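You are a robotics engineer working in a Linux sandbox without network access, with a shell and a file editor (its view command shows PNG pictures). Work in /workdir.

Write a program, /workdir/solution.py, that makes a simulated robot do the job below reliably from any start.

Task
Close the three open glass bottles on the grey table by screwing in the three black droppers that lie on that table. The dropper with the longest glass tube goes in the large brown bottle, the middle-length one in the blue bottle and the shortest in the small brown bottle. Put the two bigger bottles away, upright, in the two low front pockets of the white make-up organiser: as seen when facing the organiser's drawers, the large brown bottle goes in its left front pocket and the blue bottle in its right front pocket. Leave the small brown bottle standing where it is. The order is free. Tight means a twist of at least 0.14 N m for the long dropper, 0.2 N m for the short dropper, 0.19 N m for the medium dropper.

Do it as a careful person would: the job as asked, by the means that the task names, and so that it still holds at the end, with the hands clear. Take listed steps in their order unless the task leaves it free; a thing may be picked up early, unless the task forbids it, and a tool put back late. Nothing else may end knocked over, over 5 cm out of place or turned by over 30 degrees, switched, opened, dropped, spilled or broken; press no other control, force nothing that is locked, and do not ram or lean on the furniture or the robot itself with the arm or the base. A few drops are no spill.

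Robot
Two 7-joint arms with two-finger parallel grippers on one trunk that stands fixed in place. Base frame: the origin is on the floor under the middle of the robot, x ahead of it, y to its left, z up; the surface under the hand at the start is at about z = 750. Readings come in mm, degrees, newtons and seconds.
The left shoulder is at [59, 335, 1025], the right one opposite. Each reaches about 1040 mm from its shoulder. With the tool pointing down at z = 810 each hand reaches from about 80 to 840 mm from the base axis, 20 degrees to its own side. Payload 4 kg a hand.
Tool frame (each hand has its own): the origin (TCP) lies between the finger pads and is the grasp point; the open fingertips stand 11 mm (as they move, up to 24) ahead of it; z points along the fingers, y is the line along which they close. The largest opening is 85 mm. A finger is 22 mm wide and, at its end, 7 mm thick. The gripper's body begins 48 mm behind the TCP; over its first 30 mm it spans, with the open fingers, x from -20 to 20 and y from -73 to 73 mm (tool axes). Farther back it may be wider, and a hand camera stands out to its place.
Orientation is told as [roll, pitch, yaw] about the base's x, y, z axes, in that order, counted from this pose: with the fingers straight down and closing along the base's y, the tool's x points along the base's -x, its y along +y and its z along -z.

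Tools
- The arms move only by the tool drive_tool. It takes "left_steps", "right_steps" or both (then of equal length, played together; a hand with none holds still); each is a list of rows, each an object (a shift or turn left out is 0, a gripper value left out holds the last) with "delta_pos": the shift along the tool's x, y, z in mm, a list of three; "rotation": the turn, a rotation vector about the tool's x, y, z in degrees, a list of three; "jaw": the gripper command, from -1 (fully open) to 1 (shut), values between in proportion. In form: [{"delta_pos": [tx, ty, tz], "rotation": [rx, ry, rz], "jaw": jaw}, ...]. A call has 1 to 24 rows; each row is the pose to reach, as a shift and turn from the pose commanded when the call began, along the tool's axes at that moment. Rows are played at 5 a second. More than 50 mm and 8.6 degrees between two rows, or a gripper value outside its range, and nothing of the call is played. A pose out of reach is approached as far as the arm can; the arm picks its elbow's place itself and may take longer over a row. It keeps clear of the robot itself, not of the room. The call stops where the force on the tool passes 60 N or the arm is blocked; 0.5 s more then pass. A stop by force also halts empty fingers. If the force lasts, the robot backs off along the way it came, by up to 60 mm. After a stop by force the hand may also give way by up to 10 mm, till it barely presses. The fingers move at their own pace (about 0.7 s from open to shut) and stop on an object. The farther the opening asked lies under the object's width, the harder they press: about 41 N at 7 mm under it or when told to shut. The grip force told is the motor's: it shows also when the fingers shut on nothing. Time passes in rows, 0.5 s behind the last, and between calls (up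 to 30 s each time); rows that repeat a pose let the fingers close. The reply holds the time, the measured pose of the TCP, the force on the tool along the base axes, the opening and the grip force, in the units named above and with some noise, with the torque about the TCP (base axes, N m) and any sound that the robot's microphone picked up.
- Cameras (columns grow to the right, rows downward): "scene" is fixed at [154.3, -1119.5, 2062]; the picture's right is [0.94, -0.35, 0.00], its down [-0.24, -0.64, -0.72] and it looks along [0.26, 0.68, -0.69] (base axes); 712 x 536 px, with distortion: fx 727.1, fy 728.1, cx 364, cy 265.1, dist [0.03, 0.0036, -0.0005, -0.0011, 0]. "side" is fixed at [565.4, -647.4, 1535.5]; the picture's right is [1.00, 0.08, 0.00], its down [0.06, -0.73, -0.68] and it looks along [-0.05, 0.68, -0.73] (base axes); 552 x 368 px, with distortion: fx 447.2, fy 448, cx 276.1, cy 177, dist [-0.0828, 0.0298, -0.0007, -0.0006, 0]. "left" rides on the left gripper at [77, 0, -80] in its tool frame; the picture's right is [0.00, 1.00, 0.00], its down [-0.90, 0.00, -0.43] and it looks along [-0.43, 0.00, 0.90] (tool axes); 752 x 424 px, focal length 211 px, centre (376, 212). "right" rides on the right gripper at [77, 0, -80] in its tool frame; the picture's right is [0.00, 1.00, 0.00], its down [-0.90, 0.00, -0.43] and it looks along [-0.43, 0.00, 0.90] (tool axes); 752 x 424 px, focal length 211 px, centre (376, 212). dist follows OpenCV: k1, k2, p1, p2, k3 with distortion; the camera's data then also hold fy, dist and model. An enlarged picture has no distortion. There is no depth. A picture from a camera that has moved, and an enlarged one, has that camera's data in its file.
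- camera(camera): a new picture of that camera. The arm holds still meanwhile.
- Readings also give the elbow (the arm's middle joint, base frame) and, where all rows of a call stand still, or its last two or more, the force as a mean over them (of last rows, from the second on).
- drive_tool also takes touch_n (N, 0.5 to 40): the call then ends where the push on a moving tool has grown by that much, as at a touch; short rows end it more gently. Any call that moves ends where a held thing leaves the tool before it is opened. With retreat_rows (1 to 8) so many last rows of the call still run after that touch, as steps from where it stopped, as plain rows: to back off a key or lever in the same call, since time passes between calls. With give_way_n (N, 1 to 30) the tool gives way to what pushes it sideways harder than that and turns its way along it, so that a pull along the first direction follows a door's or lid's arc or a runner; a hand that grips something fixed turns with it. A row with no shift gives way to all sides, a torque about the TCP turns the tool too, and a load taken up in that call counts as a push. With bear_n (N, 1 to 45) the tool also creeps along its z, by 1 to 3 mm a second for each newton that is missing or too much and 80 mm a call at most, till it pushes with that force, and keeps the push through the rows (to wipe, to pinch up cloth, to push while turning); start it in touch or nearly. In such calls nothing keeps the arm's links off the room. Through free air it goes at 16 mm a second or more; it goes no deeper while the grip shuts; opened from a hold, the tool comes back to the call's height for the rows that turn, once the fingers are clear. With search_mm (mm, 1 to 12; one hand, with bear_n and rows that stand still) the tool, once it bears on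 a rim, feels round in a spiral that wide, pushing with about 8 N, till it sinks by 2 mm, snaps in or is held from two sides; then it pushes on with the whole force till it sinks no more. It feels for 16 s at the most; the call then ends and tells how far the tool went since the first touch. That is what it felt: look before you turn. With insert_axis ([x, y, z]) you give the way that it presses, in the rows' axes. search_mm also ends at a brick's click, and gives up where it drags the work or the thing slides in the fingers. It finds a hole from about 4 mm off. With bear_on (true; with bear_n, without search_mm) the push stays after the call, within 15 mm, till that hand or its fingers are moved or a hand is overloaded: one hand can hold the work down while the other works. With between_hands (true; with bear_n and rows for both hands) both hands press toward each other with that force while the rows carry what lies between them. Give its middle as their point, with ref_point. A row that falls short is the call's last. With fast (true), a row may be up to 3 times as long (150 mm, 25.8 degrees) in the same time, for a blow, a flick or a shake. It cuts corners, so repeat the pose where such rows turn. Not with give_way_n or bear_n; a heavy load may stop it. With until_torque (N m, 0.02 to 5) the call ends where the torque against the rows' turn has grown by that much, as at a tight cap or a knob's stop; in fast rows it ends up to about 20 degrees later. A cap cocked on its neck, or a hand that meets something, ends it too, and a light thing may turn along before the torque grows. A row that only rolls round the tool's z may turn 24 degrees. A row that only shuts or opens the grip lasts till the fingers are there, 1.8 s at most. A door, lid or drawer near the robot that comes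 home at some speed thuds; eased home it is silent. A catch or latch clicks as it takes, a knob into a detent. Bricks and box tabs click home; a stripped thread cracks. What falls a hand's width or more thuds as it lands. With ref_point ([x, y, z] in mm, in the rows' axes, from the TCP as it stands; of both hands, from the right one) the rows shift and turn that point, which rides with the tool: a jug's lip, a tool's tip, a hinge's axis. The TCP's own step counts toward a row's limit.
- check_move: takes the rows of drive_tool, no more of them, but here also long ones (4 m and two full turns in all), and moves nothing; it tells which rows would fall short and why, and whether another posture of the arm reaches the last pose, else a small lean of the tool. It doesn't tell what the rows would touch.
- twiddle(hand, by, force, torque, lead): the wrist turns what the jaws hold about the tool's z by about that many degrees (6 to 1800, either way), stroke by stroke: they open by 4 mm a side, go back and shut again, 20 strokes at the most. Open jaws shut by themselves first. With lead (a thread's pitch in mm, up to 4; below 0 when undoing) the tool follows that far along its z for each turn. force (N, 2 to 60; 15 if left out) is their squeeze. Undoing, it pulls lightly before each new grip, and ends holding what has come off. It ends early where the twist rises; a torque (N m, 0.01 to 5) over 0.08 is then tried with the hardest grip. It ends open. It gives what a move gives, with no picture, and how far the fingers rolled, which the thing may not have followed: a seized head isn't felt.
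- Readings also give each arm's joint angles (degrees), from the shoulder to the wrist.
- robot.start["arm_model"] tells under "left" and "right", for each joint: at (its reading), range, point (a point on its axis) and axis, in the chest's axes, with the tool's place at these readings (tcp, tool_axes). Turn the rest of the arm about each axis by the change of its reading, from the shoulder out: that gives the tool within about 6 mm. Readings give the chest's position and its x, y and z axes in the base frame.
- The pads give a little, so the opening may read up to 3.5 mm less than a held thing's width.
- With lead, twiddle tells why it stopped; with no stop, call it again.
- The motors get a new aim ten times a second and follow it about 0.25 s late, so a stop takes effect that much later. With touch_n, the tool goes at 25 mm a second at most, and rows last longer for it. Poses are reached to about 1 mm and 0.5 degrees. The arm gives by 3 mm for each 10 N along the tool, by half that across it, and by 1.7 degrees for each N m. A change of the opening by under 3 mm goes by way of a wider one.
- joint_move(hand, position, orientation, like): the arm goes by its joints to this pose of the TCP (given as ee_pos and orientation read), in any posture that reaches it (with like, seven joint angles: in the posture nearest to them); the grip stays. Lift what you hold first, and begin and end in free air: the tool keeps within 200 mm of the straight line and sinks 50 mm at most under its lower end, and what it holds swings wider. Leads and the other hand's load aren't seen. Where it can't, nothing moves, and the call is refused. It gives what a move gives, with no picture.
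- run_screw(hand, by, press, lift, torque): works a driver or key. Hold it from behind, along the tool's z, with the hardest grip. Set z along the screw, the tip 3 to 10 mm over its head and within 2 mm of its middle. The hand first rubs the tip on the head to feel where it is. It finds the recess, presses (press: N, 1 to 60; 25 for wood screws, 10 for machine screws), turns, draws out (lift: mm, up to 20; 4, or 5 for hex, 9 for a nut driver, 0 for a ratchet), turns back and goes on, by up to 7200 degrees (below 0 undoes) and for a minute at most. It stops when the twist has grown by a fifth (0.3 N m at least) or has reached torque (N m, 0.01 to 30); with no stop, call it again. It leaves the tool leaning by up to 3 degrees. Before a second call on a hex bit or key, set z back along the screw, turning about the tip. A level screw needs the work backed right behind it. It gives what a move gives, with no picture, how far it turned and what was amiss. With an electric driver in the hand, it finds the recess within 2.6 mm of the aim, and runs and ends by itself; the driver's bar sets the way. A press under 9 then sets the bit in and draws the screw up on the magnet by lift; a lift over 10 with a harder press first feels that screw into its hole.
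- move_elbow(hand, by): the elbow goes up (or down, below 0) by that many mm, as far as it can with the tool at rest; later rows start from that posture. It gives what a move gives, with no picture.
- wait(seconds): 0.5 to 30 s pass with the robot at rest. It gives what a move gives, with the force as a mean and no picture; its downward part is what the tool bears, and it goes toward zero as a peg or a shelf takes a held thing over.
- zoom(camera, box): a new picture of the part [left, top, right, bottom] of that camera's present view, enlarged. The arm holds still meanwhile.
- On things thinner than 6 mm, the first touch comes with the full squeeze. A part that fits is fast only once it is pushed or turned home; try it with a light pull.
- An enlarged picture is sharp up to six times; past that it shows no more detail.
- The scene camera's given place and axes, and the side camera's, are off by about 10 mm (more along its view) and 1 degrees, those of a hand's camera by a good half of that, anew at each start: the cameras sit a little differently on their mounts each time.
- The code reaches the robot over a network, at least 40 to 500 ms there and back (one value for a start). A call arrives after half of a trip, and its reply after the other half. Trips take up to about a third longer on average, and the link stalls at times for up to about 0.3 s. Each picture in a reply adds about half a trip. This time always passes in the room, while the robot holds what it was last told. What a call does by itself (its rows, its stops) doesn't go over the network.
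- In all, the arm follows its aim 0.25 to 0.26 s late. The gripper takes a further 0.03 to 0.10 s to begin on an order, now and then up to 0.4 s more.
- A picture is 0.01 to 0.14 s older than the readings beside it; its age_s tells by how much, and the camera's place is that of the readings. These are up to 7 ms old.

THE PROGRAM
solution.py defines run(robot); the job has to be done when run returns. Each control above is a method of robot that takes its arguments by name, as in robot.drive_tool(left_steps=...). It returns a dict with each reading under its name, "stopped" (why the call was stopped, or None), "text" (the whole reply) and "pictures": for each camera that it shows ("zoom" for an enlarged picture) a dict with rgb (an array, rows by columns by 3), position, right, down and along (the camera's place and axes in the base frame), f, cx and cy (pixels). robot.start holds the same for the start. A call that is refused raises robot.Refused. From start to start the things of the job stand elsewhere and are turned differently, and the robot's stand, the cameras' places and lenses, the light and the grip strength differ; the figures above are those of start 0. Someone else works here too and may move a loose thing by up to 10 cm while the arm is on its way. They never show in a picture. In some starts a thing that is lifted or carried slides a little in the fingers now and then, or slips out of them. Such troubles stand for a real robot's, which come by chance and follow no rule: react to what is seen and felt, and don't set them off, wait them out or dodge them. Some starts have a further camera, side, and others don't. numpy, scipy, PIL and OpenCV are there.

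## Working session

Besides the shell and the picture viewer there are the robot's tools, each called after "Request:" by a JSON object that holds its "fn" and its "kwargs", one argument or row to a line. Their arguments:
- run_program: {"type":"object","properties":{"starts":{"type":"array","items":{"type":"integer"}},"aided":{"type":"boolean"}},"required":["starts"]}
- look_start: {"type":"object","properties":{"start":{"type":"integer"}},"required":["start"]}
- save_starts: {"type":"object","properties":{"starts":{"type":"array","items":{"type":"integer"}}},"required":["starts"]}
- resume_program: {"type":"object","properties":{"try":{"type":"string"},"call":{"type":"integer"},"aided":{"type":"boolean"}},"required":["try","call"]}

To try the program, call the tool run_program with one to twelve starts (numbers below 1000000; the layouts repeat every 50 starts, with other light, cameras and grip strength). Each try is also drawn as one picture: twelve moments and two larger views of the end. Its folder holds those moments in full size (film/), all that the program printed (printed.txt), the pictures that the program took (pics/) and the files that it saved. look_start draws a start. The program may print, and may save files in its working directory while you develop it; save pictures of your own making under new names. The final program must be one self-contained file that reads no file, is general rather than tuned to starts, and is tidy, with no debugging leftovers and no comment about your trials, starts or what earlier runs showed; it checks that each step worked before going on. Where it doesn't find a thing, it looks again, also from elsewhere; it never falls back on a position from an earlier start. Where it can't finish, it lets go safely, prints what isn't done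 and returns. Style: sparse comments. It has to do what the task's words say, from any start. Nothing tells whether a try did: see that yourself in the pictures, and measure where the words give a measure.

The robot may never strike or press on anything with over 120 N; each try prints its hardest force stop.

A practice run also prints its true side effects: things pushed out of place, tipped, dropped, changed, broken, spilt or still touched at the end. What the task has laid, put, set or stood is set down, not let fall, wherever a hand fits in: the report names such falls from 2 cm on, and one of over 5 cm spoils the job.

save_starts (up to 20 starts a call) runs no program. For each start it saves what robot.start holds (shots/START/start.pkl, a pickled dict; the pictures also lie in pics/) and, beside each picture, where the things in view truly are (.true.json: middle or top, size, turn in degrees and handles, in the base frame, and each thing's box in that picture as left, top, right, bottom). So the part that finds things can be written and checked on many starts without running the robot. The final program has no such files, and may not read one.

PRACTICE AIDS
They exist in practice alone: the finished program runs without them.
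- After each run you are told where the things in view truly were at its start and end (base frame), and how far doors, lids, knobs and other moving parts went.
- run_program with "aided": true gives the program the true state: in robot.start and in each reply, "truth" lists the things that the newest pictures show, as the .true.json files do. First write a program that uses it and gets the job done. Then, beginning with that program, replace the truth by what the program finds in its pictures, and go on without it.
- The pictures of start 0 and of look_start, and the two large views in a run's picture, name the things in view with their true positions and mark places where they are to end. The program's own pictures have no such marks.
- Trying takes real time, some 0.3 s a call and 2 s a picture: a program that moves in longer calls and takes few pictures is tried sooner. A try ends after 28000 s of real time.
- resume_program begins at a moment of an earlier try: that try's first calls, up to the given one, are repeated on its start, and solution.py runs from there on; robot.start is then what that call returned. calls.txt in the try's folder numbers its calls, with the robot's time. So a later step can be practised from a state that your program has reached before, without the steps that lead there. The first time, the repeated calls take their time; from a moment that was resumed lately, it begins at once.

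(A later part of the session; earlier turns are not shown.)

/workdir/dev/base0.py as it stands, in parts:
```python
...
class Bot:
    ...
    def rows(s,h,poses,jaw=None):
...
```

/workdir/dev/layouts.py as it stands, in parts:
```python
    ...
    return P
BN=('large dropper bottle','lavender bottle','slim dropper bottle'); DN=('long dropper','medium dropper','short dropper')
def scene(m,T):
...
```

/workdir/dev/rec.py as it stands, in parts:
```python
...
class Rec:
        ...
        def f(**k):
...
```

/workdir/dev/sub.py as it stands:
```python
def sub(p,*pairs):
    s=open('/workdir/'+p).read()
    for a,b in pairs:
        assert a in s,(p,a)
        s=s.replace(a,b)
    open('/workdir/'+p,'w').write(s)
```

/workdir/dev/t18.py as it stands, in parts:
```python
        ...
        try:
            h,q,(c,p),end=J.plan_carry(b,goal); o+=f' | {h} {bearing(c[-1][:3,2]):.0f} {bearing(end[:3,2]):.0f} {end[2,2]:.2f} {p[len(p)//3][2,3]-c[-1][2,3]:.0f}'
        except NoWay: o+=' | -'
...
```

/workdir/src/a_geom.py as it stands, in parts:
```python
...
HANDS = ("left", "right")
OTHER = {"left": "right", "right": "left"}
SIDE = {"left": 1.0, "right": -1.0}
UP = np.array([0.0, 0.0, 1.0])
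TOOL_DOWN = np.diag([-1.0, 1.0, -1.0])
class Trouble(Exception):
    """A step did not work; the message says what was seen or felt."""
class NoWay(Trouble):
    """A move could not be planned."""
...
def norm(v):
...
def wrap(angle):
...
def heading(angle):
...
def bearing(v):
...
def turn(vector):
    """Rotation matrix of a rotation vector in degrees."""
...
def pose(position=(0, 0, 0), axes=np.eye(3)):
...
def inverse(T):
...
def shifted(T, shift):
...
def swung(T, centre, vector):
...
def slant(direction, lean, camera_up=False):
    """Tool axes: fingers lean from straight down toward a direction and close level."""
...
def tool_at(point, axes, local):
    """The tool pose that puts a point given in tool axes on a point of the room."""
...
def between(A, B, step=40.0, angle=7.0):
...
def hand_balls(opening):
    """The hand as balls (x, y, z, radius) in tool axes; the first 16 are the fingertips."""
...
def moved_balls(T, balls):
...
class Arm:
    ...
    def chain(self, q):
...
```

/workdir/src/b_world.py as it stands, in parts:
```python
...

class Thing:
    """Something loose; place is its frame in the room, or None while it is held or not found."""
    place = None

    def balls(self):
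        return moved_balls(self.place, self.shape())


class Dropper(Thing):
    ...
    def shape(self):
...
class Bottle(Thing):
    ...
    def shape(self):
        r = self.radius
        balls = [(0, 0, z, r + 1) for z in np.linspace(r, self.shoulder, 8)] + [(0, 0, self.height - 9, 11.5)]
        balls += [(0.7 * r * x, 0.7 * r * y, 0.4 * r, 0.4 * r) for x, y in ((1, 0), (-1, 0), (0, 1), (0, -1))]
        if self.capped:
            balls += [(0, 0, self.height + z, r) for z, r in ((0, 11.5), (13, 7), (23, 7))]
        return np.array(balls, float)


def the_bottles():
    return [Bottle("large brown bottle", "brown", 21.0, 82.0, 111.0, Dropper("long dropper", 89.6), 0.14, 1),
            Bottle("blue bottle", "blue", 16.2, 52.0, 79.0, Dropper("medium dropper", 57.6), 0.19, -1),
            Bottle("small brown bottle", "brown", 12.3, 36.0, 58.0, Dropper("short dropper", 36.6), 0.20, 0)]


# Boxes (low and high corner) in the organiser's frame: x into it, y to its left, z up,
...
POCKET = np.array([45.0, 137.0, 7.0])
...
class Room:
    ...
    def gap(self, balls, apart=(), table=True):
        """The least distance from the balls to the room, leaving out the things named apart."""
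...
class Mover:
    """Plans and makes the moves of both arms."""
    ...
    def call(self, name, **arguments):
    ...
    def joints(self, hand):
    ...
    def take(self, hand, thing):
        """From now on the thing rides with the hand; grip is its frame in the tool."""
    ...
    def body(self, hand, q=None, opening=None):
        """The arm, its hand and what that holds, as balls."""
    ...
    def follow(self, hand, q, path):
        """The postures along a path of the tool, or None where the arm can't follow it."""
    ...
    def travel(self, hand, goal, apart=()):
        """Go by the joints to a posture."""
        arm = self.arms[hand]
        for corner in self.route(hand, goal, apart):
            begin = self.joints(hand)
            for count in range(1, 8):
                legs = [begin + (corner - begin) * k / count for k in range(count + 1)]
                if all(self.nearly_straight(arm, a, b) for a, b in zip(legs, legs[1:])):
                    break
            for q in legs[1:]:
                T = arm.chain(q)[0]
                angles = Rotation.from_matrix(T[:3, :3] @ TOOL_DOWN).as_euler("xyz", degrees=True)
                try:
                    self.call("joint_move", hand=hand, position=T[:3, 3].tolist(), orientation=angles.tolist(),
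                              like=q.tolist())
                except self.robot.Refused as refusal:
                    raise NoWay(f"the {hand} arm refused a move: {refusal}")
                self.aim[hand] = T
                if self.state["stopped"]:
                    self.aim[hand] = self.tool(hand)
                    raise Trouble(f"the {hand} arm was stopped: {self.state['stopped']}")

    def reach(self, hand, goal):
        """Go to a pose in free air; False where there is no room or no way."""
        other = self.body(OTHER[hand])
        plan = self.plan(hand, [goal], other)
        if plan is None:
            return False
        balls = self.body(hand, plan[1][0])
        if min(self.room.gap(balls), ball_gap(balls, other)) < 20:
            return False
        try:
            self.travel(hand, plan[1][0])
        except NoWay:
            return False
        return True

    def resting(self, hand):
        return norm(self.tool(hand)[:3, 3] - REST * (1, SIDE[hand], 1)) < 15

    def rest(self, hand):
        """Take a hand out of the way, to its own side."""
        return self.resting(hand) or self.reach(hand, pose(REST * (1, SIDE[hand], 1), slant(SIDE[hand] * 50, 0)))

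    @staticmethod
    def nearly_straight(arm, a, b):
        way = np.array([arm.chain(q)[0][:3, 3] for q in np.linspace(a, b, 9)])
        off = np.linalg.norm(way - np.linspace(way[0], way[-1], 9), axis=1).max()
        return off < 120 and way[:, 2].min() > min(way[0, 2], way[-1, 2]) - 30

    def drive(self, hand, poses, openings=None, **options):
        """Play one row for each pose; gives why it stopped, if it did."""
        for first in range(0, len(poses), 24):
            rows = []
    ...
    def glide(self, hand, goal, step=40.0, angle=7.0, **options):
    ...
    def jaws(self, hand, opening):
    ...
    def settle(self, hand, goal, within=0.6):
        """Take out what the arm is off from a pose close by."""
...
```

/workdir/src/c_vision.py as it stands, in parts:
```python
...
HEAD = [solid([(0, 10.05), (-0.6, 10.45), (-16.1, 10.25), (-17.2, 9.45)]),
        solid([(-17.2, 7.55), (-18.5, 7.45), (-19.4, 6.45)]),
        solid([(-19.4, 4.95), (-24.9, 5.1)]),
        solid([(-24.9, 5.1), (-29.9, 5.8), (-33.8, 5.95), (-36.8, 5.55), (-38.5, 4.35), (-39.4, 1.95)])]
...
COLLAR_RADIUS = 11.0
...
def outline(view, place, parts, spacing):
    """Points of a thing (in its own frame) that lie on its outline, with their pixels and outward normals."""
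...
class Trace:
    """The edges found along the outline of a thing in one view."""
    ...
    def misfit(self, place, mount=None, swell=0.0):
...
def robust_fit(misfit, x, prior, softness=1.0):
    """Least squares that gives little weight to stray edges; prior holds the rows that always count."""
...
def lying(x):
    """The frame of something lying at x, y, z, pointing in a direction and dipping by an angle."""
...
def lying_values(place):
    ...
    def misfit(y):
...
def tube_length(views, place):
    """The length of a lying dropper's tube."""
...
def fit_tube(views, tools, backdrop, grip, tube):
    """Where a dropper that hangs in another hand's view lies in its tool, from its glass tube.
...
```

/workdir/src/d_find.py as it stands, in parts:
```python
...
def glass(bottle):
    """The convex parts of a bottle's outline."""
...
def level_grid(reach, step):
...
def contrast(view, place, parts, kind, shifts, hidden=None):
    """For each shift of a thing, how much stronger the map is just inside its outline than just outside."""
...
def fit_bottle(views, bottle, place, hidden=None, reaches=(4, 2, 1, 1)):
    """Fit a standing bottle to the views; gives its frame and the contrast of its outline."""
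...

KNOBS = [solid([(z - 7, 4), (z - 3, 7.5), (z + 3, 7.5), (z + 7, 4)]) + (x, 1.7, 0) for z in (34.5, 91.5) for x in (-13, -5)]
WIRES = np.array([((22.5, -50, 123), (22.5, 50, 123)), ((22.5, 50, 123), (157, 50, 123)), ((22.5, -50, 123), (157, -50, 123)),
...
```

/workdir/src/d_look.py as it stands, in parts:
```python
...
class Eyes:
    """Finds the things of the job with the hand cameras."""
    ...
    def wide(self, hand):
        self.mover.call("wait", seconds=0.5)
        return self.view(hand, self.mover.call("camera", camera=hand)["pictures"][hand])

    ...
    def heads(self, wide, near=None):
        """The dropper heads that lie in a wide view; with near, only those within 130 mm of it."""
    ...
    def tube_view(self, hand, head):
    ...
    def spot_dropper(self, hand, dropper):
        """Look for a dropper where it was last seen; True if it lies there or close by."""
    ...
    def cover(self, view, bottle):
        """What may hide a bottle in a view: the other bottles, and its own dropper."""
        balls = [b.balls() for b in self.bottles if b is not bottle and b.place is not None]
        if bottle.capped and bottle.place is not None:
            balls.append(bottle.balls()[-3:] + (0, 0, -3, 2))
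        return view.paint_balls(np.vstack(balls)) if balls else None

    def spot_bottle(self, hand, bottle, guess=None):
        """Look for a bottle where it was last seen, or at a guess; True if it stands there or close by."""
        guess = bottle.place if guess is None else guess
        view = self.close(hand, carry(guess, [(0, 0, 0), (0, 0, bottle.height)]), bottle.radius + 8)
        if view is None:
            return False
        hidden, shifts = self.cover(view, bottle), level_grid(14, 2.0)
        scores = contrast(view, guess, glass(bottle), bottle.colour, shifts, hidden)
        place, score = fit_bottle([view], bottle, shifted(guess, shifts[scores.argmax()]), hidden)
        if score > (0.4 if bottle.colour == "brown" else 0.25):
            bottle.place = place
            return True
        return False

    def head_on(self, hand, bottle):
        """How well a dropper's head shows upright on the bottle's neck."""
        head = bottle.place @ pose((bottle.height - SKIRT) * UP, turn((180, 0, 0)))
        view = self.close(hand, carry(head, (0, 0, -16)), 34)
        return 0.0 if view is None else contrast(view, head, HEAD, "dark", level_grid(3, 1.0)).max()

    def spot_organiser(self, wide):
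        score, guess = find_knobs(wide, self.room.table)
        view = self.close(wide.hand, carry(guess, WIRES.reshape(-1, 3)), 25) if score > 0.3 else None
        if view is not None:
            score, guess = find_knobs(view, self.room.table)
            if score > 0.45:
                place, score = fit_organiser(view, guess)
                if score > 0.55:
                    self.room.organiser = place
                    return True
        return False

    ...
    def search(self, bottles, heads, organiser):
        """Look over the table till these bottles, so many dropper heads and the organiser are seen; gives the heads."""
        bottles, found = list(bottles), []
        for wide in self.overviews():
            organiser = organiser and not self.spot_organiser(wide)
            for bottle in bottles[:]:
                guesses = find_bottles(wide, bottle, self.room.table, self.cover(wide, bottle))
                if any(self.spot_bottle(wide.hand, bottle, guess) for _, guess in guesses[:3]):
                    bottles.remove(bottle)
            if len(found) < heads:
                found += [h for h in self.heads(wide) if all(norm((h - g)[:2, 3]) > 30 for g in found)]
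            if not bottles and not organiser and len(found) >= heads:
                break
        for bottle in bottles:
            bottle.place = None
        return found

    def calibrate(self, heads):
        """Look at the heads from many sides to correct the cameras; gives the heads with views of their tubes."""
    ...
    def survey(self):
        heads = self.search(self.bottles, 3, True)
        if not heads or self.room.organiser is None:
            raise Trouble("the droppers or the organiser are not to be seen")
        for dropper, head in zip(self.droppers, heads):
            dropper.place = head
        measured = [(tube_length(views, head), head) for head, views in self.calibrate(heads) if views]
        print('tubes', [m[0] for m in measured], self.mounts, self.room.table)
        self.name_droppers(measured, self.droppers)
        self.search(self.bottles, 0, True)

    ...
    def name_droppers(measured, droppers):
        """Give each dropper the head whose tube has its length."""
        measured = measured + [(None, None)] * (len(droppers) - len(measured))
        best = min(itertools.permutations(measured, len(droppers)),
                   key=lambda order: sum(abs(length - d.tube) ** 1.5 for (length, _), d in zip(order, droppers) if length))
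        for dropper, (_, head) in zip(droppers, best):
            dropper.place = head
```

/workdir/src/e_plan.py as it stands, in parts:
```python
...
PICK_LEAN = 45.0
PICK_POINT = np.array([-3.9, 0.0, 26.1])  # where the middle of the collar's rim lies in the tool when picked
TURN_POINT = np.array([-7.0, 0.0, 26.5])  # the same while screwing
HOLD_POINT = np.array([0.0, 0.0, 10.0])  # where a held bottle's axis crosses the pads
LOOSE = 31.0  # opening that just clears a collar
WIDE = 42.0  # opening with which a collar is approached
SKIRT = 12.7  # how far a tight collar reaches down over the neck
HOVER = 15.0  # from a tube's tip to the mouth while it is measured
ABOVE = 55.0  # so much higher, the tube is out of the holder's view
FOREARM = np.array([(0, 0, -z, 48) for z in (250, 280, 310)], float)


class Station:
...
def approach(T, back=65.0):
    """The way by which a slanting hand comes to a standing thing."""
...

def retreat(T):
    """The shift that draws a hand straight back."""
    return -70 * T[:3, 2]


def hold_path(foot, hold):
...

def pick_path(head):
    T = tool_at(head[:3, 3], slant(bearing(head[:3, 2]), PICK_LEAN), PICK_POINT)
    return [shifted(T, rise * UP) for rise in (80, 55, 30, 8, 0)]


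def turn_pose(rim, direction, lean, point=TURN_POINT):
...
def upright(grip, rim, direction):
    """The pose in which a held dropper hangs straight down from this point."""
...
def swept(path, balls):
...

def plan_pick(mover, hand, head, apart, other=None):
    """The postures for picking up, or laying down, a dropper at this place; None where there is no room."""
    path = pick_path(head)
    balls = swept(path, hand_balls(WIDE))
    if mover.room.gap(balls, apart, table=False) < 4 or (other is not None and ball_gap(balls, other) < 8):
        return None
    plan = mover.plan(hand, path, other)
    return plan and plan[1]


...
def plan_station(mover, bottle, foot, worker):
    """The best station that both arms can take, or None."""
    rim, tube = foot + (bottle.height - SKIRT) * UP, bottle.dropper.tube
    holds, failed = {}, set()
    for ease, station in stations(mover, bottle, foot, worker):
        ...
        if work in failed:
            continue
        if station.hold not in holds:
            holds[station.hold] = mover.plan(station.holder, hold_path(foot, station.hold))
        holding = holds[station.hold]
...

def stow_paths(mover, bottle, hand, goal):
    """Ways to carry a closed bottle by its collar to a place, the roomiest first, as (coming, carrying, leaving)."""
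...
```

View /workdir/v/a.png

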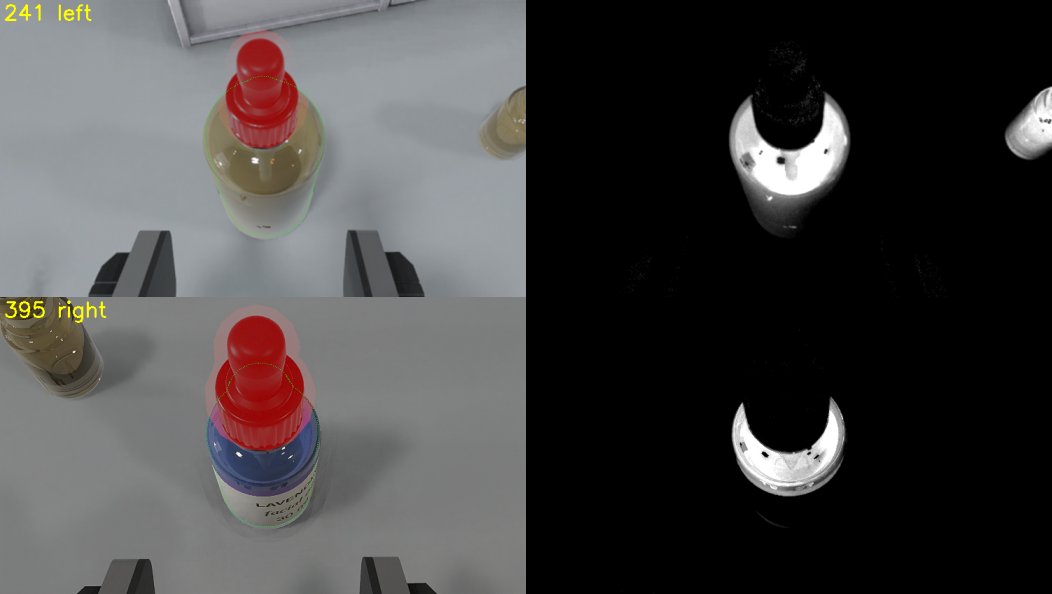

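```bash
cd /workdir; python3 - <<'E'
exec(open('dev/sub.py').read())
sub('src/b_world.py',('''            for q in legs[1:]:
                T = arm.chain(q)[0]
                angles = Rotation.from_matrix(T[:3, :3] @ TOOL_DOWN).as_euler("xyz", degrees=True)
                try:
                    self.call("joint_move", hand=hand, position=T[:3, 3].tolist(), orientation=angles.tolist(),
                              like=q.tolist())
                except self.robot.Refused as refusal:
                    raise NoWay(f"the {hand} arm refused a move: {refusal}")
                self.aim[hand] = T
                if self.state["stopped"]:
                    self.aim[hand] = self.tool(hand)
                    raise Trouble(f"the {hand} arm was stopped: {self.state['stopped']}")
''','''            for q in legs[1:]:
                self.stretch(hand, q)

    def stretch(self, hand, q):
        """One straight move in joint space; while the robot refuses it, it is shortened by rows."""
        arm = self.arms[hand]
        goal = arm.chain(q)[0]
        angles = Rotation.from_matrix(goal[:3, :3] @ TOOL_DOWN).as_euler("xyz", degrees=True)
        for share in (0.35, 0.5, 1.0):
            try:
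                self.call("joint_move", hand=hand, position=goal[:3, 3].tolist(), orientation=angles.tolist(),
                          like=q.tolist())
                self.aim[hand] = self.tool(hand) if self.state["stopped"] else goal
                break
            except self.robot.Refused as refusal:
                log('refused', hand, self.joints(hand), q, str(refusal))
                begin = self.joints(hand)
                part = begin + (q - begin) * share
                corners = [arm.chain(p)[0] for p in np.linspace(begin, part, 8)[1:]]
                path = [T for a, b in zip([self.aim[hand]] + corners, corners) for T in between(a, b, 25)]
                postures = self.follow(hand, begin, path)
                if postures is None or np.abs(postures[-1] - part).max() > 30:
                    raise NoWay(f"the {hand} arm refused a move: {refusal}")
                if self.drive(hand, path):
                    break
        if self.state["stopped"]:
            raise Trouble(f"the {hand} arm was stopped: {self.state['stopped']}")
'''),
('''            balls += [(0, 0, self.height + z, r) for z, r in ((0, 11.5), (13, 7), (23, 7))]
        return np.array(balls, float)
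''','''            balls += [(0, 0, self.height + z, r) for z, r in ((0, 11.5), (13, 7), (23, 7))]
        return np.array(balls, float)

    def head(self, place):
        """The frame of its dropper when that is screwed in."""
        return place @ pose((self.height - SKIRT) * UP, turn((180, 0, 0)))

    def done(self):
        return self.closed and (self.stowed or not self.pocket)
'''),
('''class Thing:''','''SKIRT = 12.7  # how far a tight collar reaches down over the neck
SEATED = 9.4  # the same before its thread takes
PITCH = 2.7


class Thing:'''))
sub('src/d_find.py',('''KNOBS = [''','''def fit_cap(view, bottle, place):
    """Fit a closed bottle by its dropper's head; gives its frame and the contrast of the head's outline."""
    shifts = level_grid(14, 2.0)
    place = shifted(place, shifts[contrast(view, bottle.head(place), HEAD, "dark", shifts).argmax()])
    for reach in (3, 1.5, 1):
        trace = Trace(view, bottle.head(place), HEAD, "dark", reach)
        x = robust_fit(lambda y: trace.misfit(bottle.head(shifted(place, (*y, 0)))), np.zeros(2), lambda y: y / 5, reach)
        place = shifted(place, (*x, 0))
    return place, contrast(view, bottle.head(place), HEAD, "dark", [(0, 0, 0)])[0]


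KNOBS = ['''))
s=open('src/d_look.py').read()
i=s.index('    def spot_bottle'); j=s.index('    def spot_organiser')
s=s[:i]+'''    def spot_bottle(self, hand, bottle, guess=None):
        """Look for a bottle where it was last seen, or at a guess; True if it stands there or close by."""
        guess = bottle.place if guess is None else guess
        view = self.close(hand, carry(guess, [(0, 0, 0), (0, 0, bottle.height + 25 * bottle.capped)]), bottle.radius + 8)
        if view is None:
            return False
        if bottle.capped:
            place, score = fit_cap(view, bottle, guess)
            found = score > 0.45
        else:
            hidden, shifts = self.cover(view, bottle), level_grid(14, 2.0)
            scores = contrast(view, guess, glass(bottle), bottle.colour, shifts, hidden)
            place, score = fit_bottle([view], bottle, shifted(guess, shifts[scores.argmax()]), hidden)
            found = score > (0.33 if bottle.colour == "brown" else 0.2)
        log('  spot', bottle.name, hand, place[:3, 3], score * 100, truth=bottle)
        if found:
            bottle.place = place
        return found

'''+s[j:]
open('src/d_look.py','w').write(s)
sub('src/d_look.py',('''        balls = [b.balls() for b in self.bottles if b is not bottle and b.place is not None]
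        if bottle.capped and bottle.place is not None:
            balls.append(bottle.balls()[-3:] + (0, 0, -3, 2))
''','''        balls = [b.balls() for b in self.bottles if b is not bottle and b.place is not None]
'''),
('''        """What may hide a bottle in a view: the other bottles, and its own dropper."""''','''        """Where the other bottles may hide a bottle in a view."""'''),
('''        """Look over the table till these bottles, so many dropper heads and the organiser are seen; gives the heads."""''',
'''        """Look over the table till these bottles, so many dropper heads and the organiser are seen.

        Gives the heads, each with the length of its tube.
        """'''),
('''            if len(found) < heads:
                found += [h for h in self.heads(wide) if all(norm((h - g)[:2, 3]) > 30 for g in found)]
''','''            for head in self.heads(wide) if len(found) < heads else []:
                if all(norm((head - other)[:2, 3]) > 30 for other, _ in found):
                    view = self.tube_view(wide.hand, head) if self.doubt < 1 else None
                    found.append((head, view and tube_length([view], head)))
'''),
('''        heads = self.search(self.bottles, 3, True)
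''','''        heads = [head for head, _ in self.search(self.bottles, 3, True)]
'''),
('''        measured = [(tube_length(views, head), head) for head, views in self.calibrate(heads) if views]
        print('tubes', [m[0] for m in measured], self.mounts, self.room.table)
''','''        measured = [(head, tube_length(views, head) if views else None) for head, views in self.calibrate(heads)]
        log('tubes', np.array([m[1] for m in measured], float))
'''),
('''    @staticmethod
    def name_droppers''','''    def review(self):
        """Find anew all that is still on the table."""
        loose = [b.dropper for b in self.bottles if not b.capped]
        measured = self.search([b for b in self.bottles if not b.stowed], len(loose), False)
        for dropper in loose[:]:
            same = [k for k, (head, _) in enumerate(measured)
                    if dropper.place is not None and np.abs(head - dropper.place)[:3, 3].max() < 5]
            if same:
                dropper.place = measured.pop(same[0])[0]
                loose.remove(dropper)
        self.name_droppers(measured, loose)

    @staticmethod
    def name_droppers'''),
('''for (length, _), d in zip(order, droppers) if length))
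        for dropper, (_, head) in zip(droppers, best):''','''for (_, length), d in zip(order, droppers) if length))
        for dropper, (head, _) in zip(droppers, best):'''))
s=open('src/e_plan.py').read()
s=s.replace("SKIRT = 12.7  # how far a tight collar reaches down over the neck\n","")
i=s.index('def stow_paths')
s=s[:i]+'''def carry_ways(mover, bottle, hand, goal):
    """Ways to carry a bottle by its collar to a place, the roomiest first, as (grasp, corners, last pose)."""
    room, rise = mover.room, (bottle.height - SKIRT) * UP
    directions = np.arange(-48, 91, 6) * -SIDE[hand]

    def grasps(foot, opening, way):
        poses = [turn_pose(foot + rise, d, lean) for d in directions for lean in (45.0, 30.0)]
        poses = [T for T in poses if norm(carry(T, FOREARM[-1, :3]) - mover.arms[hand].points[1]) < 720]
        return [(room.gap(swept(way(T), np.vstack([hand_balls(opening), FOREARM])), [bottle]), T) for T in poses]

    found = []
    ends = grasps(goal, LOOSE, lambda T: between(shifted(T, retreat(T)), T, 15))
    for (gap_a, A), (gap_b, B) in itertools.product(grasps(bottle.place[:3, 3], WIDE, approach), ends):
        if min(gap_a, gap_b) > 2 and abs(A[2, 2] - B[2, 2]) < 0.01:
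            swing = abs(wrap(bearing(A[:3, 2]) - bearing(B[:3, 2])))
            ease = min(gap_a, 20) + min(gap_b, 20) - swing / 15 - abs(bearing(B[:3, 2])) / 30 - 10 * abs(A[2, 2])
            found.append((ease, A, B))
    for _, A, B in sorted(found, key=lambda f: -f[0])[:25]:
        load = np.vstack([hand_balls(2 * COLLAR_RADIUS), FOREARM,
                          moved_balls(inverse(A), np.vstack([bottle.balls(), bottle.balls() - (0, 0, SAG, 0)]))])
        for corners in carry_corners(room, A, B, goal):
            if room.gap(swept(through(corners), load), [bottle], table=False) > 3:
                yield A, corners, B
                break


def carry_corners(room, A, B, goal):
    """Corners of ways from above one grasp to above another, the lowest way first."""
    inward = room.organiser[:3, 0]
    depth = (goal - room.organiser[:3, 3]) @ inward
    low, high, over = (SAG + 6) * UP, (SAG + 150) * UP, (SAG + 78) * UP
    before = shifted(B, -(depth + 48) * inward)
    last = [shifted(B, low)] if depth < 0 else [shifted(before, low), shifted(before, over), shifted(B, over)]
    yield [shifted(A, low)] + last
    for back in (50, 100):
        yield [shifted(A, low), shifted(A, low - back * inward), shifted(last[0], -back * inward)] + last
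    yield [shifted(A, low), shifted(A, high), shifted(B, high), last[-1]]


def through(corners):
    return corners[:1] + [T for a, b in zip(corners, corners[1:]) for T in between(a, b, 25)]


def plan_carry(mover, bottle, goal):
    """The hand, its first posture and its way for carrying a bottle to a place, or None."""
    for hand in sorted(HANDS, key=lambda h: -SIDE[h] * (goal[1] + bottle.place[1, 3])):
        for grasp, corners, end in carry_ways(mover, bottle, hand, goal):
            path = from_above(approach(grasp), mover.room) + through(corners + [end, shifted(end, retreat(end))])
            plan = mover.plan(hand, path, mover.body(OTHER[hand]))
            if plan is not None:
                return hand, plan[1][0], grasp, corners, end
    return None


def free_spots(room, near, radius, apart):
    """Points of the table before the robot with so much room round them, the nearest first."""
    spots = [np.array([x, y, room.table]) for x in range(500, 721, 20) for y in range(-240, 241, 20)]
    spots = [p for p in spots if room.gap(np.array([(*p + z * UP, radius) for z in (10, 60)]), apart, table=False) > 0]
    return sorted(spots, key=lambda p: norm(p - near))
'''
open('src/e_plan.py','w').write(s)
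sub('src/e_plan.py',('''FOREARM = ''','''SAG = 32.0  # how far a carried bottle can slide before its bulb leaves the fingers
FOREARM = '''),
('''def retreat(T):''','''def from_above(path, room):
    """The path, begun from a height at which the hand is clear of any bottle."""
    rise = max(room.table + 165 - path[0][2, 3], 25)
    return between(shifted(path[0], (rise + 1) * UP), path[0], 30)[:-1] + path


def retreat(T):'''),
('''def pick_path(head):
    T = tool_at(head[:3, 3], slant(bearing(head[:3, 2]), PICK_LEAN), PICK_POINT)
    return''','''def pick_path(head, grasp):
    lean, flipped, point = grasp
    T = tool_at(head[:3, 3], slant(bearing(head[:3, 2]), lean, flipped), point)
    return'''),
('''TURN_POINT = ''','''SLANTING = (PICK_LEAN, False, PICK_POINT)
FROM_TOP = [(0.0, False, (-8, 0, 14.5)), (0.0, True, (8, 0, 14.5))]
TURN_POINT = '''),
('''def plan_pick(mover, hand, head, apart, other=None):
    """The postures for picking up, or laying down, a dropper at this place; None where there is no room."""
    path = pick_path(head)
''','''def plan_pick(mover, hand, head, apart, other=None, grasp=SLANTING):
    """The postures for picking up, or laying down, a dropper at this place; None where there is no room."""
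    path = from_above(pick_path(head, grasp), mover.room)
'''),
("mover.plan(station.holder, hold_path(foot, station.hold))","mover.plan(station.holder, from_above(hold_path(foot, station.hold), mover.room))"))
E
cat > src/f_job.py <<'E'


# ---------------------------------------------------------------- the job

class Job:
    def __init__(self, robot):
        self.mover = Mover(robot)
        self.room = self.mover.room
        self.bottles = the_bottles()
        self.eyes = Eyes(self.mover, self.bottles)
        self.room.things = self.bottles + self.eyes.droppers
        self.exits = {}  # for each hand at work: the opening and the shifts by which it leaves

    # Grasping and letting go

    def look_again(self, hand, thing):
        """Make sure that a thing is still where it was."""
        before = thing.place
        self.mover.call("wait", seconds=0.5)
        seen = self.eyes.spot_bottle(hand, thing) if thing in self.bottles else self.eyes.spot_dropper(hand, thing)
        if not seen or norm((thing.place - before)[:3, 3]) > 7 or thing.place[:3, 2] @ before[:3, 2] < 0.98:
            raise Trouble(f"the {thing.name} is not where it was")

    def come_to(self, hand, thing, posture, opening, way):
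        """Bring open fingers round a thing; way gives the path for the place where it is seen."""
        mover = self.mover
        mover.jaws(hand, opening)
        mover.travel(hand, posture)
        self.look_again(hand, thing)
        high, first = mover.aim[hand], way(thing.place)[0]
        self.exits[hand] = (opening, [(high[2, 3] - first[2, 3]) * UP])
        mover.glide(hand, first, step=20)
        self.look_again(hand, thing)
        path = way(thing.place)
        self.exits[hand][1].insert(0, (path[0] - path[-1])[:3, 3])
        if not mover.drive(hand, path[:-1], touch_n=5):
            mover.settle(hand, path[-2], 1.0)
            mover.glide(hand, shifted(mover.aim[hand], (path[-1] - path[-2])[:3, 3]), touch_n=5)
        if norm((mover.tool(hand) - path[-1])[:3, 3]) > 4:
            raise Trouble(f"the {hand} hand touched something on its way to the {thing.name}")
        mover.settle(hand, path[-1])

    def shut_on(self, hand, width, name):
        found = self.mover.jaws(hand, 0)
        if not width - 4 < found < width + 2.5:
            raise Trouble(f"the {hand} hand shut to {found:.0f} mm, which is not the {name}")
        return found

    def leave(self, hand):
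        """Open, and draw back."""
        if hand in self.exits:
            opening, shifts = self.exits.pop(hand)
            self.mover.held[hand] = None
            self.mover.jaws(hand, opening)
            for shift in shifts:
                self.mover.glide(hand, shifted(self.mover.aim[hand], shift), step=15)

    def rest(self):
        for hand in sorted(HANDS, key=lambda h: -self.mover.tool(h)[2, 3]) * 2:
            self.mover.rest(hand)

    # Droppers

    def pick(self, dropper, hand, grasp=SLANTING):
        mover = self.mover
        postures = plan_pick(mover, hand, dropper.place, [dropper], mover.body(OTHER[hand]), grasp)
        if postures is None:
            raise NoWay(f"there is no room to pick up the {dropper.name}")
        self.come_to(hand, dropper, postures[0], WIDE, lambda place: pick_path(place, grasp))
        log('dropper', lying_values(dropper.place), truth=dropper)
        self.shut_on(hand, 2 * COLLAR_RADIUS, dropper.name)
        mover.take(hand, dropper)
        mover.grip[hand][1, 3] = 0.0
        for rise in (35, 35):
            mover.glide(hand, shifted(mover.aim[hand], rise * UP), step=10)
            self.check_dropper(hand)
        del self.exits[hand]

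    def check_dropper(self, hand):
        if self.mover.opening(hand) < 17:
            raise Trouble(f"the {self.mover.held[hand].name} has slipped in the {hand} hand")

    def lay_down(self, hand, grasp=SLANTING, picker=None):
        """Lay a held dropper on the table where the picker can take it up."""
        mover, dropper = self.mover, self.mover.held[hand]
        spots = free_spots(self.room, (560, SIDE[hand] * 20, self.room.table), 45, [])
        for spot, direction in itertools.product(spots[:150:3], (-SIDE[picker or hand] * 35, 0)):
            head = lying([*spot + COLLAR_RADIUS * UP, direction, 0])
            if self.room.gap(moved_balls(head, dropper.shape()), table=False) < 35:
                continue
            postures = plan_pick(mover, hand, head, [], mover.body(OTHER[hand]), grasp)
            if postures and (picker is None or plan_pick(mover, picker, head, [])):
                break
        else:
            raise NoWay(f"there is no room to lay down the {dropper.name}")
        mover.travel(hand, postures[0])
        path = pick_path(head, grasp)
        mover.glide(hand, path[0], step=20)
        self.exits[hand] = (WIDE, [130 * UP])
        mover.glide(hand, path[-1], step=4, touch_n=3)
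        self.leave(hand)
        dropper.place = head

    def relay(self, dropper, picker):
        """Move a dropper that can't be picked up as it lies."""
        for hand, grasp in itertools.product(sorted(HANDS, key=lambda h: -SIDE[h] * dropper.place[1, 3]), FROM_TOP):
            if plan_pick(self.mover, hand, dropper.place, [dropper], self.mover.body(OTHER[hand]), grasp):
                self.pick(dropper, hand, grasp)
                return self.lay_down(hand, grasp, picker)
        raise NoWay(f"there is no room to pick up the {dropper.name}")

    # Closing a bottle

    def close(self, bottle):
        """Close a bottle; or, where that can't be done as things lie, move one of them so that it can."""
        mover, dropper = self.mover, bottle.dropper
        options = [s for s in (plan_station(mover, bottle, bottle.place[:3, 3], w) for w in HANDS) if s]
        if not options:
            return self.make_room(bottle)
        options.sort(key=lambda s: -s.ease)
        station = next((s for s in options if bottle.capped or plan_pick(mover, s.worker, dropper.place, [dropper])), None)
        if station is None:
            return self.relay(dropper, options[0].worker)
        log('station', vars(station))
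        worker = station.worker
        hold_first = bottle.capped or plan_pick(mover, worker, dropper.place, [dropper], station.held)
        if hold_first:
            self.hold(bottle, station)
        if bottle.capped:
            mover.jaws(worker, WIDE)
            mover.travel(worker, station.working[0])
            self.exits[worker] = (WIDE, [60 * UP])
            if mover.glide(worker, turn_pose(bottle.head(bottle.place)[:3, 3], station.second, PICK_LEAN), 10, touch_n=4):
                raise Trouble(f"the {worker} hand touched something on its way to the {dropper.name}")
        else:
            self.pick(dropper, worker)
            mover.travel(worker, station.working[0])
            self.check_dropper(worker)
            if not hold_first:
                self.hold(bottle, station)
            self.insert(bottle, station)
        self.screw(bottle, station)
        bottle.closed = True
        self.leave(worker)
        self.leave(station.holder)

    def make_room(self, bottle):
        """Carry a bottle to where both hands can work on it."""
        for spot in free_spots(self.room, bottle.place[:3, 3], 70, [bottle])[:60:6]:
            if any(plan_station(self.mover, bottle, spot, w) for w in HANDS) and plan_carry(self.mover, bottle, spot):
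                return self.carry(bottle, spot)
        raise NoWay(f"there is no room to close the {bottle.name}")

    def hold(self, bottle, station):
        mover, hand = self.mover, station.holder
        self.come_to(hand, bottle, station.holding[0], 2 * bottle.radius + 14,
                     lambda place: hold_path(place[:3, 3], station.hold))
        self.shut_on(hand, 2 * bottle.radius, bottle.name)
        self.eyes.spot_bottle(hand, bottle)
        tool = mover.tool(hand)
        aside = carry(inverse(tool), carry(bottle.place, bottle.height * UP))[1]
        bottle.place = shifted(bottle.place, -aside * tool[:3, 1] * (1, 1, 0))

    def measure_grip(self, bottle, station):
        """See with the holder's camera how the dropper lies in the worker's fingers."""
        mover, hand, dropper = self.mover, station.worker, bottle.dropper
        mouth = carry(bottle.place, bottle.height * UP)
        high, grip = mouth + (dropper.tube + HOVER) * UP, mover.grip[hand]
        views, tools = [], []
        for rise, direction in ((ABOVE, station.second), (0, station.second), (0, station.first)):
            if mover.glide(hand, upright(grip, high + rise * UP, direction), step=15, touch_n=4):
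                raise Trouble(f"the {dropper.name} touched something above the bottle")
            mover.call("wait", seconds=0.5)
            views.append(self.eyes.close(station.holder, [mouth + 5 * UP, mouth + 62 * UP], 6))
            tools.append(mover.tool(hand))
        self.check_dropper(hand)
        found, strength, beyond = fit_tube(views[1:], tools[1:], views[0], grip, dropper.tube)
        log('grip', found[:3, 3], found[:3, 2], strength * 100, beyond, held=(hand, dropper, found))
        if strength < 0.008:
            raise Trouble(f"the tube of the {dropper.name} does not show above the bottle")
        mover.grip[hand] = found

    def insert(self, bottle, station):
        """Bring the tube into the bottle and the collar over its neck."""
        mover, hand, dropper = self.mover, station.worker, bottle.dropper
        self.measure_grip(bottle, station)
        mouth, grip = carry(bottle.place, bottle.height * UP), mover.grip[hand]

        def at(height, aside=(0, 0, 0)):
            return upright(grip, mouth + height * UP + aside, station.first)

        def lower(by, step):
            mover.glide(hand, shifted(mover.aim[hand], -by * UP), step=step, touch_n=3)
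            self.check_dropper(hand)
            return carry(mover.tool(hand), grip[:3, 3]) - mouth

        mover.glide(hand, at(dropper.tube + 8))
        mover.settle(hand, at(dropper.tube + 8), 0.8)
        rim = lower(dropper.tube + 4, 4)
        log('tube in', rim)
        # Each landing on the lip makes it less likely that the neck is there; the holder sees depth less well.
        places = level_grid(5, 0.25)
        deep = places @ heading(station.hold[0])
        likely = np.exp(-deep ** 2 / 4.5 - ((places ** 2).sum(1) - deep ** 2) / 1.6)
        for _ in range(16 if rim[2] < 8 else 0):
            mover.settle(hand, at(3, places[ndimage.gaussian_filter(likely.reshape(41, 41), 3).argmax()]), 0.5)
            rim = lower(18, 1.5)
            log('collar', rim)
            if rim[2] < -SEATED / 2:
                bottle.capped, mover.held[hand] = True, None
                return
            likely *= 1 - 0.9 * np.exp(-(np.linalg.norm((places - rim)[:, :2], axis=1) / 1.3) ** 4)
            mover.glide(hand, shifted(mover.aim[hand], (3 - rim[2]) * UP))
        mover.glide(hand, at(dropper.tube + HOVER + ABOVE), step=10)
        raise Trouble(f"the {dropper.name} does not go into the bottle")

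    def twist(self, hand, axis, count):
        """The clockwise twist that a hand puts on an upright axis, as a mean of so many readings."""
        mover, readings = self.mover, []
        for _ in range(count):
            mover.call("wait", seconds=0.5)
            lever = (mover.tool(hand)[:3, 3] - axis) / 1000
            readings.append(mover.state[hand + "_ft_torque"][2] + np.cross(lever, mover.state[hand + "_mean force"])[2])
        return float(np.mean(readings))

    def regrip(self, station, rim):
        """Open, swing back round the collar and grip it anew."""
        mover, hand = self.mover, station.worker
        goal, now = turn_pose(rim, station.first, station.lean), mover.aim[hand]
        swing = wrap(station.first - bearing(now[:3, 2]))
        count = int(abs(swing) / 7.5) + 1
        path = [swung(now, rim, swing * k / count * UP) for k in range(1, count + 1)]
        self.exits[hand] = (WIDE, [60 * UP])
        mover.jaws(hand, LOOSE)
        mover.drive(hand, path[:-1] + between(path[-1], goal, 15))
        mover.settle(hand, goal, 1.0)
        self.shut_on(hand, 2 * COLLAR_RADIUS, "collar")

    def screw(self, bottle, station):
        mover, hand, turned = self.mover, station.worker, 0.0
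        rim = carry(bottle.place, (bottle.height - SKIRT + 1) * UP)
        while turned < 1100:
            self.regrip(station, rim)
            if turned < 120:
                mover.glide(hand, shifted(mover.aim[hand], -2 * UP), step=1, touch_n=2)
            begin, facing = mover.aim[hand], bearing(mover.tool(hand)[:3, 2])
            stopped = mover.drive(hand, [shifted(swung(begin, rim, -a * UP), -a / 360 * PITCH * UP)
                                         for a in np.arange(5, station.stroke + 1, 5)], until_torque=0.15)
            turned += max(wrap(facing - bearing(mover.tool(hand)[:3, 2])), 5)
            if stopped: log('stroke', turned, truth=bottle.dropper)
            if stopped and self.tighten(bottle, station, rim):
                return
        raise Trouble(f"the {bottle.dropper.name} turns without getting tight")

    def tighten(self, bottle, station, rim):
        """Turn on in small steps till the twist is well over what tight means; False where the collar runs freely."""
        mover, hand = self.mover, station.worker
        wanted = max(1.5 * bottle.tight, bottle.tight + 0.1)
        self.regrip(station, rim)
        seen = []
        for _ in range(int(station.stroke / 2)):
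            mover.glide(hand, swung(mover.aim[hand], rim, -2 * UP))
            seen.append(self.twist(hand, rim, 1))
            if seen[-1] > bottle.tight + 0.04:
                seen[-1] = self.twist(hand, rim, 4)
            if seen[-1] >= wanted or (len(seen) > 7 and max(seen[-5:]) < 0.09):
                break
        log('twist', np.array(seen) * 100, truth=bottle.dropper)
        return max(seen) > bottle.tight + 0.04

    # Carrying a bottle

    def carry(self, bottle, goal):
        """Carry a bottle by its collar, or its neck, and set it down at a place."""
        mover, plan = self.mover, plan_carry(self.mover, bottle, goal)
        if plan is None:
            raise NoWay(f"there is no way to carry the {bottle.name}")
        hand, posture, grasp, corners, end = plan
        planned = bottle.place
        self.come_to(hand, bottle, posture, WIDE, lambda place: approach(shifted(grasp, (place - planned)[:3, 3])))
        width = self.shut_on(hand, 2 * COLLAR_RADIUS if bottle.capped else 19, bottle.name)
        origin, grasp = bottle.place, mover.aim[hand]
        mover.take(hand, bottle)
        corners = [shifted(grasp, (corners[0][2, 3] - grasp[2, 3]) * UP)] + corners[1:]
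        passed = []
        for corner in corners:
            passed.append(corner)
            stopped = mover.glide(hand, corner, step=12)
            log('  leg', mover.opening(hand), stopped)
            if mover.opening(hand) < 5:
                raise Trouble(f"the {bottle.name} has slipped out of the {hand} hand")
            if stopped or (len(passed) == 1 and mover.opening(hand) < width - 2):
                break
        else:
            if self.set_down(hand, end, pose(goal)):
                self.mover.call("wait", seconds=0.5)
                if not self.eyes.spot_bottle(hand, bottle):
                    raise Trouble(f"the {bottle.name} does not stand where it was set down")
                return
        mover.drive(hand, through([mover.aim[hand]] + passed[::-1]))
        self.set_down(hand, grasp, origin)
        raise Trouble(f"the {bottle.name} could not be carried")

    def set_down(self, hand, end, place):
        """Lower a held bottle till it stands, and let go; False where it meets something too early."""
        mover = self.mover
        mover.glide(hand, shifted(end, -6 * UP), step=4, touch_n=3)
        log('down', mover.tool(hand)[2, 3] - end[2, 3], bool(mover.state['stopped']), mover.opening(hand))
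        if mover.tool(hand)[2, 3] - end[2, 3] > SAG + 4:
            return False
        mover.held[hand].place = place
        self.exits[hand] = (LOOSE, [retreat(end)])
        self.leave(hand)
        return True

    # The whole

    def recover(self):
        """Let go safely and see anew where everything is."""
        mover = self.mover
        for hand in sorted(HANDS, key=lambda h: -mover.tool(h)[2, 3]):
            if mover.opening(hand) < 5:
                mover.held[hand] = None
            if mover.held[hand] is None:
                self.leave(hand)
        for hand in HANDS:
            if mover.held[hand] is not None:
                self.exits.pop(hand, None)
                mover.rest(OTHER[hand])
                self.lay_down(hand)
        self.rest()
        self.eyes.review()

    def step(self, bottle):
        self.rest()
        if bottle.place is None or (bottle.dropper.place is None and not bottle.capped):
            raise Trouble(f"the {bottle.name} or its dropper is not to be seen")
        if not bottle.closed:
            self.close(bottle)
        else:
            self.carry(bottle, carry(self.room.organiser, POCKET * (1, bottle.pocket, 1)))
            bottle.stowed = True

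    def work(self):
        for bottle in self.bottles * 2:
            for _ in range(6):
                if bottle.done():
                    break
                try:
                    log('step', bottle.name, save=True)
                    self.step(bottle)
                except Trouble as trouble:
                    log('TROUBLE', str(trouble), save=True)
                    self.recover()
        self.rest()

    def run(self):
        self.rest()
        for hand in HANDS:
            self.mover.jaws(hand, 10)
        self.eyes.survey()
        log('survey', self.eyes.mounts, self.room.table, self.room.organiser[:3, 3])
        self.work()
E
cat > dev/x_j.py <<'E'
BN={'large brown bottle':'large dropper bottle','blue bottle':'lavender bottle','small brown bottle':'slim dropper bottle'}
RESUME=None
def log(*a,truth=None,held=None,save=False):
    m=JOB.mover; r=m.robot; o=[]
    for x in a:
        if isinstance(x,dict): x={k:v for k,v in x.items() if k not in('holding','held','working')}; x=' '.join(f'{k}={v if not isinstance(v,(float,tuple)) else np.round(v,1)}' for k,v in x.items())
        o.append(f'{x:.1f}' if isinstance(x,(float,np.floating)) else (str(np.round(x,3).tolist()) if isinstance(x,np.ndarray) and abs(x).max()<=1 else str(x)[:160]))
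    if held: truth=held[1]
    if truth is not None and r.truth:
        t=r.truth.get(BN.get(truth.name,truth.name))
        if t: o.append(f"|T{r.truth_n.get(t['name'])} {t['centre']} y{t['yaw']} t{t['tilt']}")
        if t and held:
            T=m.tool(held[0]); o.append(f"err {carry(held[2],(0,0,(truth.tube-39.4)/2))-carry(inverse(T),t['centre'])}")
    print(r.n,f"{m.state['time']:.0f}s",*o,flush=True)
    if save:
        th=JOB.room.things
        with open('states.pkl','ab') as f: _pk.dump((r.n,dict(things=[{k:v for k,v in vars(t).items() if k!='dropper'} for t in th],table=JOB.room.table,org=JOB.room.organiser,mounts=JOB.eyes.mounts,exits=JOB.exits,aim=m.aim,grip=m.grip,held={h:t and th.index(t) for h,t in m.held.items()},state={k:v for k,v in m.state.items() if k not in('pictures','truth')})),f)
def restore(J,run,n):
    with open(f'/workdir/runs/{run}/states.pkl','rb') as f:
        while True:
            k,d=_pk.load(f)
            if k==n: break
    m=J.mover; th=J.room.things
    for t,v in zip(th,d['things']): vars(t).update(v)
    J.room.table=d['table']; J.room.organiser=d['org']; J.eyes.mounts=d['mounts']; J.eyes.doubt=.3; J.exits=d['exits']; m.aim=d['aim']; m.grip=d['grip']
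    m.held={h:None if i is None else th[i] for h,i in d['held'].items()}; m.state={**m.state,**d['state']}
def run(robot):
    global JOB
    import sys,traceback; OUT=sys.stdout; F=sys.stdout=open('log.txt','w')
    r=Rec(robot)
    if RESUME:
        with open(f'/workdir/runs/{RESUME[0]}/rec.pkl','rb') as f: s0=_pk.load(f)[3]
        for p in s0['pictures'].values(): p['rgb']=cv2.imdecode(p['rgb'],1)
        r.start={**s0,**{k:v for k,v in r.start.items() if k!='pictures'}}; r.n=RESUME[1]
    JOB=Job(r)
    try:
        if RESUME:
            restore(JOB,*RESUME[:2]); exec(RESUME[2],globals())
        else: JOB.run()
    except Exception as t:
        log('TROUBLE FATAL',repr(t),save=True); traceback.print_exc(file=F)
    finally:
        log('END',[(b.closed,b.stowed) for b in JOB.bottles])
        sys.stdout=OUT; F.close(); L=open('log.txt').read().splitlines(); print('\n'.join([l[:130] for l in L if 'TROUBLE' in l][:5]+L[-1:]))
E
echo 'def log(*a,**k): pass' >> dev/env.py; sed -i 's/J.plan_carry(b,goal)/plan_carry(m,b,goal)/; s/h,q,(c,p),end=/h,q,g,p,end=/; s/c\[-1\]/g/g; s/{p\[len(p)\/\/3\]\[2,3\]-g\[2,3\]:.0f}/{len(p)}/; s/except NoWay/except TypeError/' dev/t18.py
export OMP_NUM_THREADS=1; python3 dev/t18.py 0 > /tmp/a & python3 dev/t18.py 1 > /tmp/b; wait; sort -n /tmp/a /tmp/b | grep '|'; ./build.sh dev/x_j.py
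```

```text
 0 -r l- l- | left -12 -12 -0.71 4 | right 6 6 -0.71 4 1.3
 1 lr l- l- | left -12 -12 -0.71 4 | right 6 6 -0.71 4 1.4
 2 lr lr l- | right -12 -12 -0.71 4 | right 6 6 -0.71 4 1.4
 3 lr l- l- | left -12 -12 -0.71 4 | right 6 6 -0.71 4 1.4
 5 -r l- l- | left -12 -12 -0.71 4 | right 6 6 -0.71 4 1.3
 6 -r lr l- | left -12 -12 -0.71 4 | right 6 6 -0.71 4 1.3
 8 -r l- l- | left -12 -12 -0.71 4 | left 6 6 -0.71 4 1.5
10 -r lr l- | left -12 -12 -0.71 4 | right 6 6 -0.71 4 1.5
11 lr lr -- | left -12 -12 -0.71 4 | right 6 6 -0.71 4 1.4
12 lr l- l- | left -12 -12 -0.71 4 | right 6 6 -0.71 4 1.5
13 -r l- l- | left -12 -12 -0.71 4 | right 6 6 -0.71 4 1.4
14 lr lr l- | left -12 -12 -0.71 4 | right 6 6 -0.71 4 1.4
15 -r lr l- | left -12 -12 -0.71 4 | right 6 6 -0.71 4 1.3
16 lr l- l- | left -12 -12 -0.71 4 | right 6 6 -0.71 4 1.4
17 lr l- l- | right -12 -12 -0.71 4 | right 6 6 -0.71 4 1.3
19 lr l- l- | left -12 -12 -0.71 4 | right 6 6 -0.71 4 1.3
20 lr l- l- | left -12 -12 -0.71 4 | right 6 6 -0.71 4 1.4
21 lr l- l- | right -12 -12 -0.71 4 | right 6 6 -0.71 4 1.3
22 lr lr l- | left -12 -12 -0.71 4 | right 6 6 -0.71 4 1.3
23 -r l- l- | left -12 -12 -0.71 4 | right 6 6 -0.71 4 1.3
24 lr lr l- | left -12 -12 -0.71 4 | right 6 6 -0.71 4 1.3
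25 lr l- l- | left -12 -12 -0.71 4 | right 6 6 -0.71 4 1.4
27 lr l- l- | right -12 -12 -0.71 4 | right 6 6 -0.71 4 1.3
28 -r lr l- | left -12 -12 -0.71 4 | right 6 6 -0.71 4 1.5
29 lr l- -- | left -12 -12 -0.71 4 | right 6 6 -0.71 4 1.2
```

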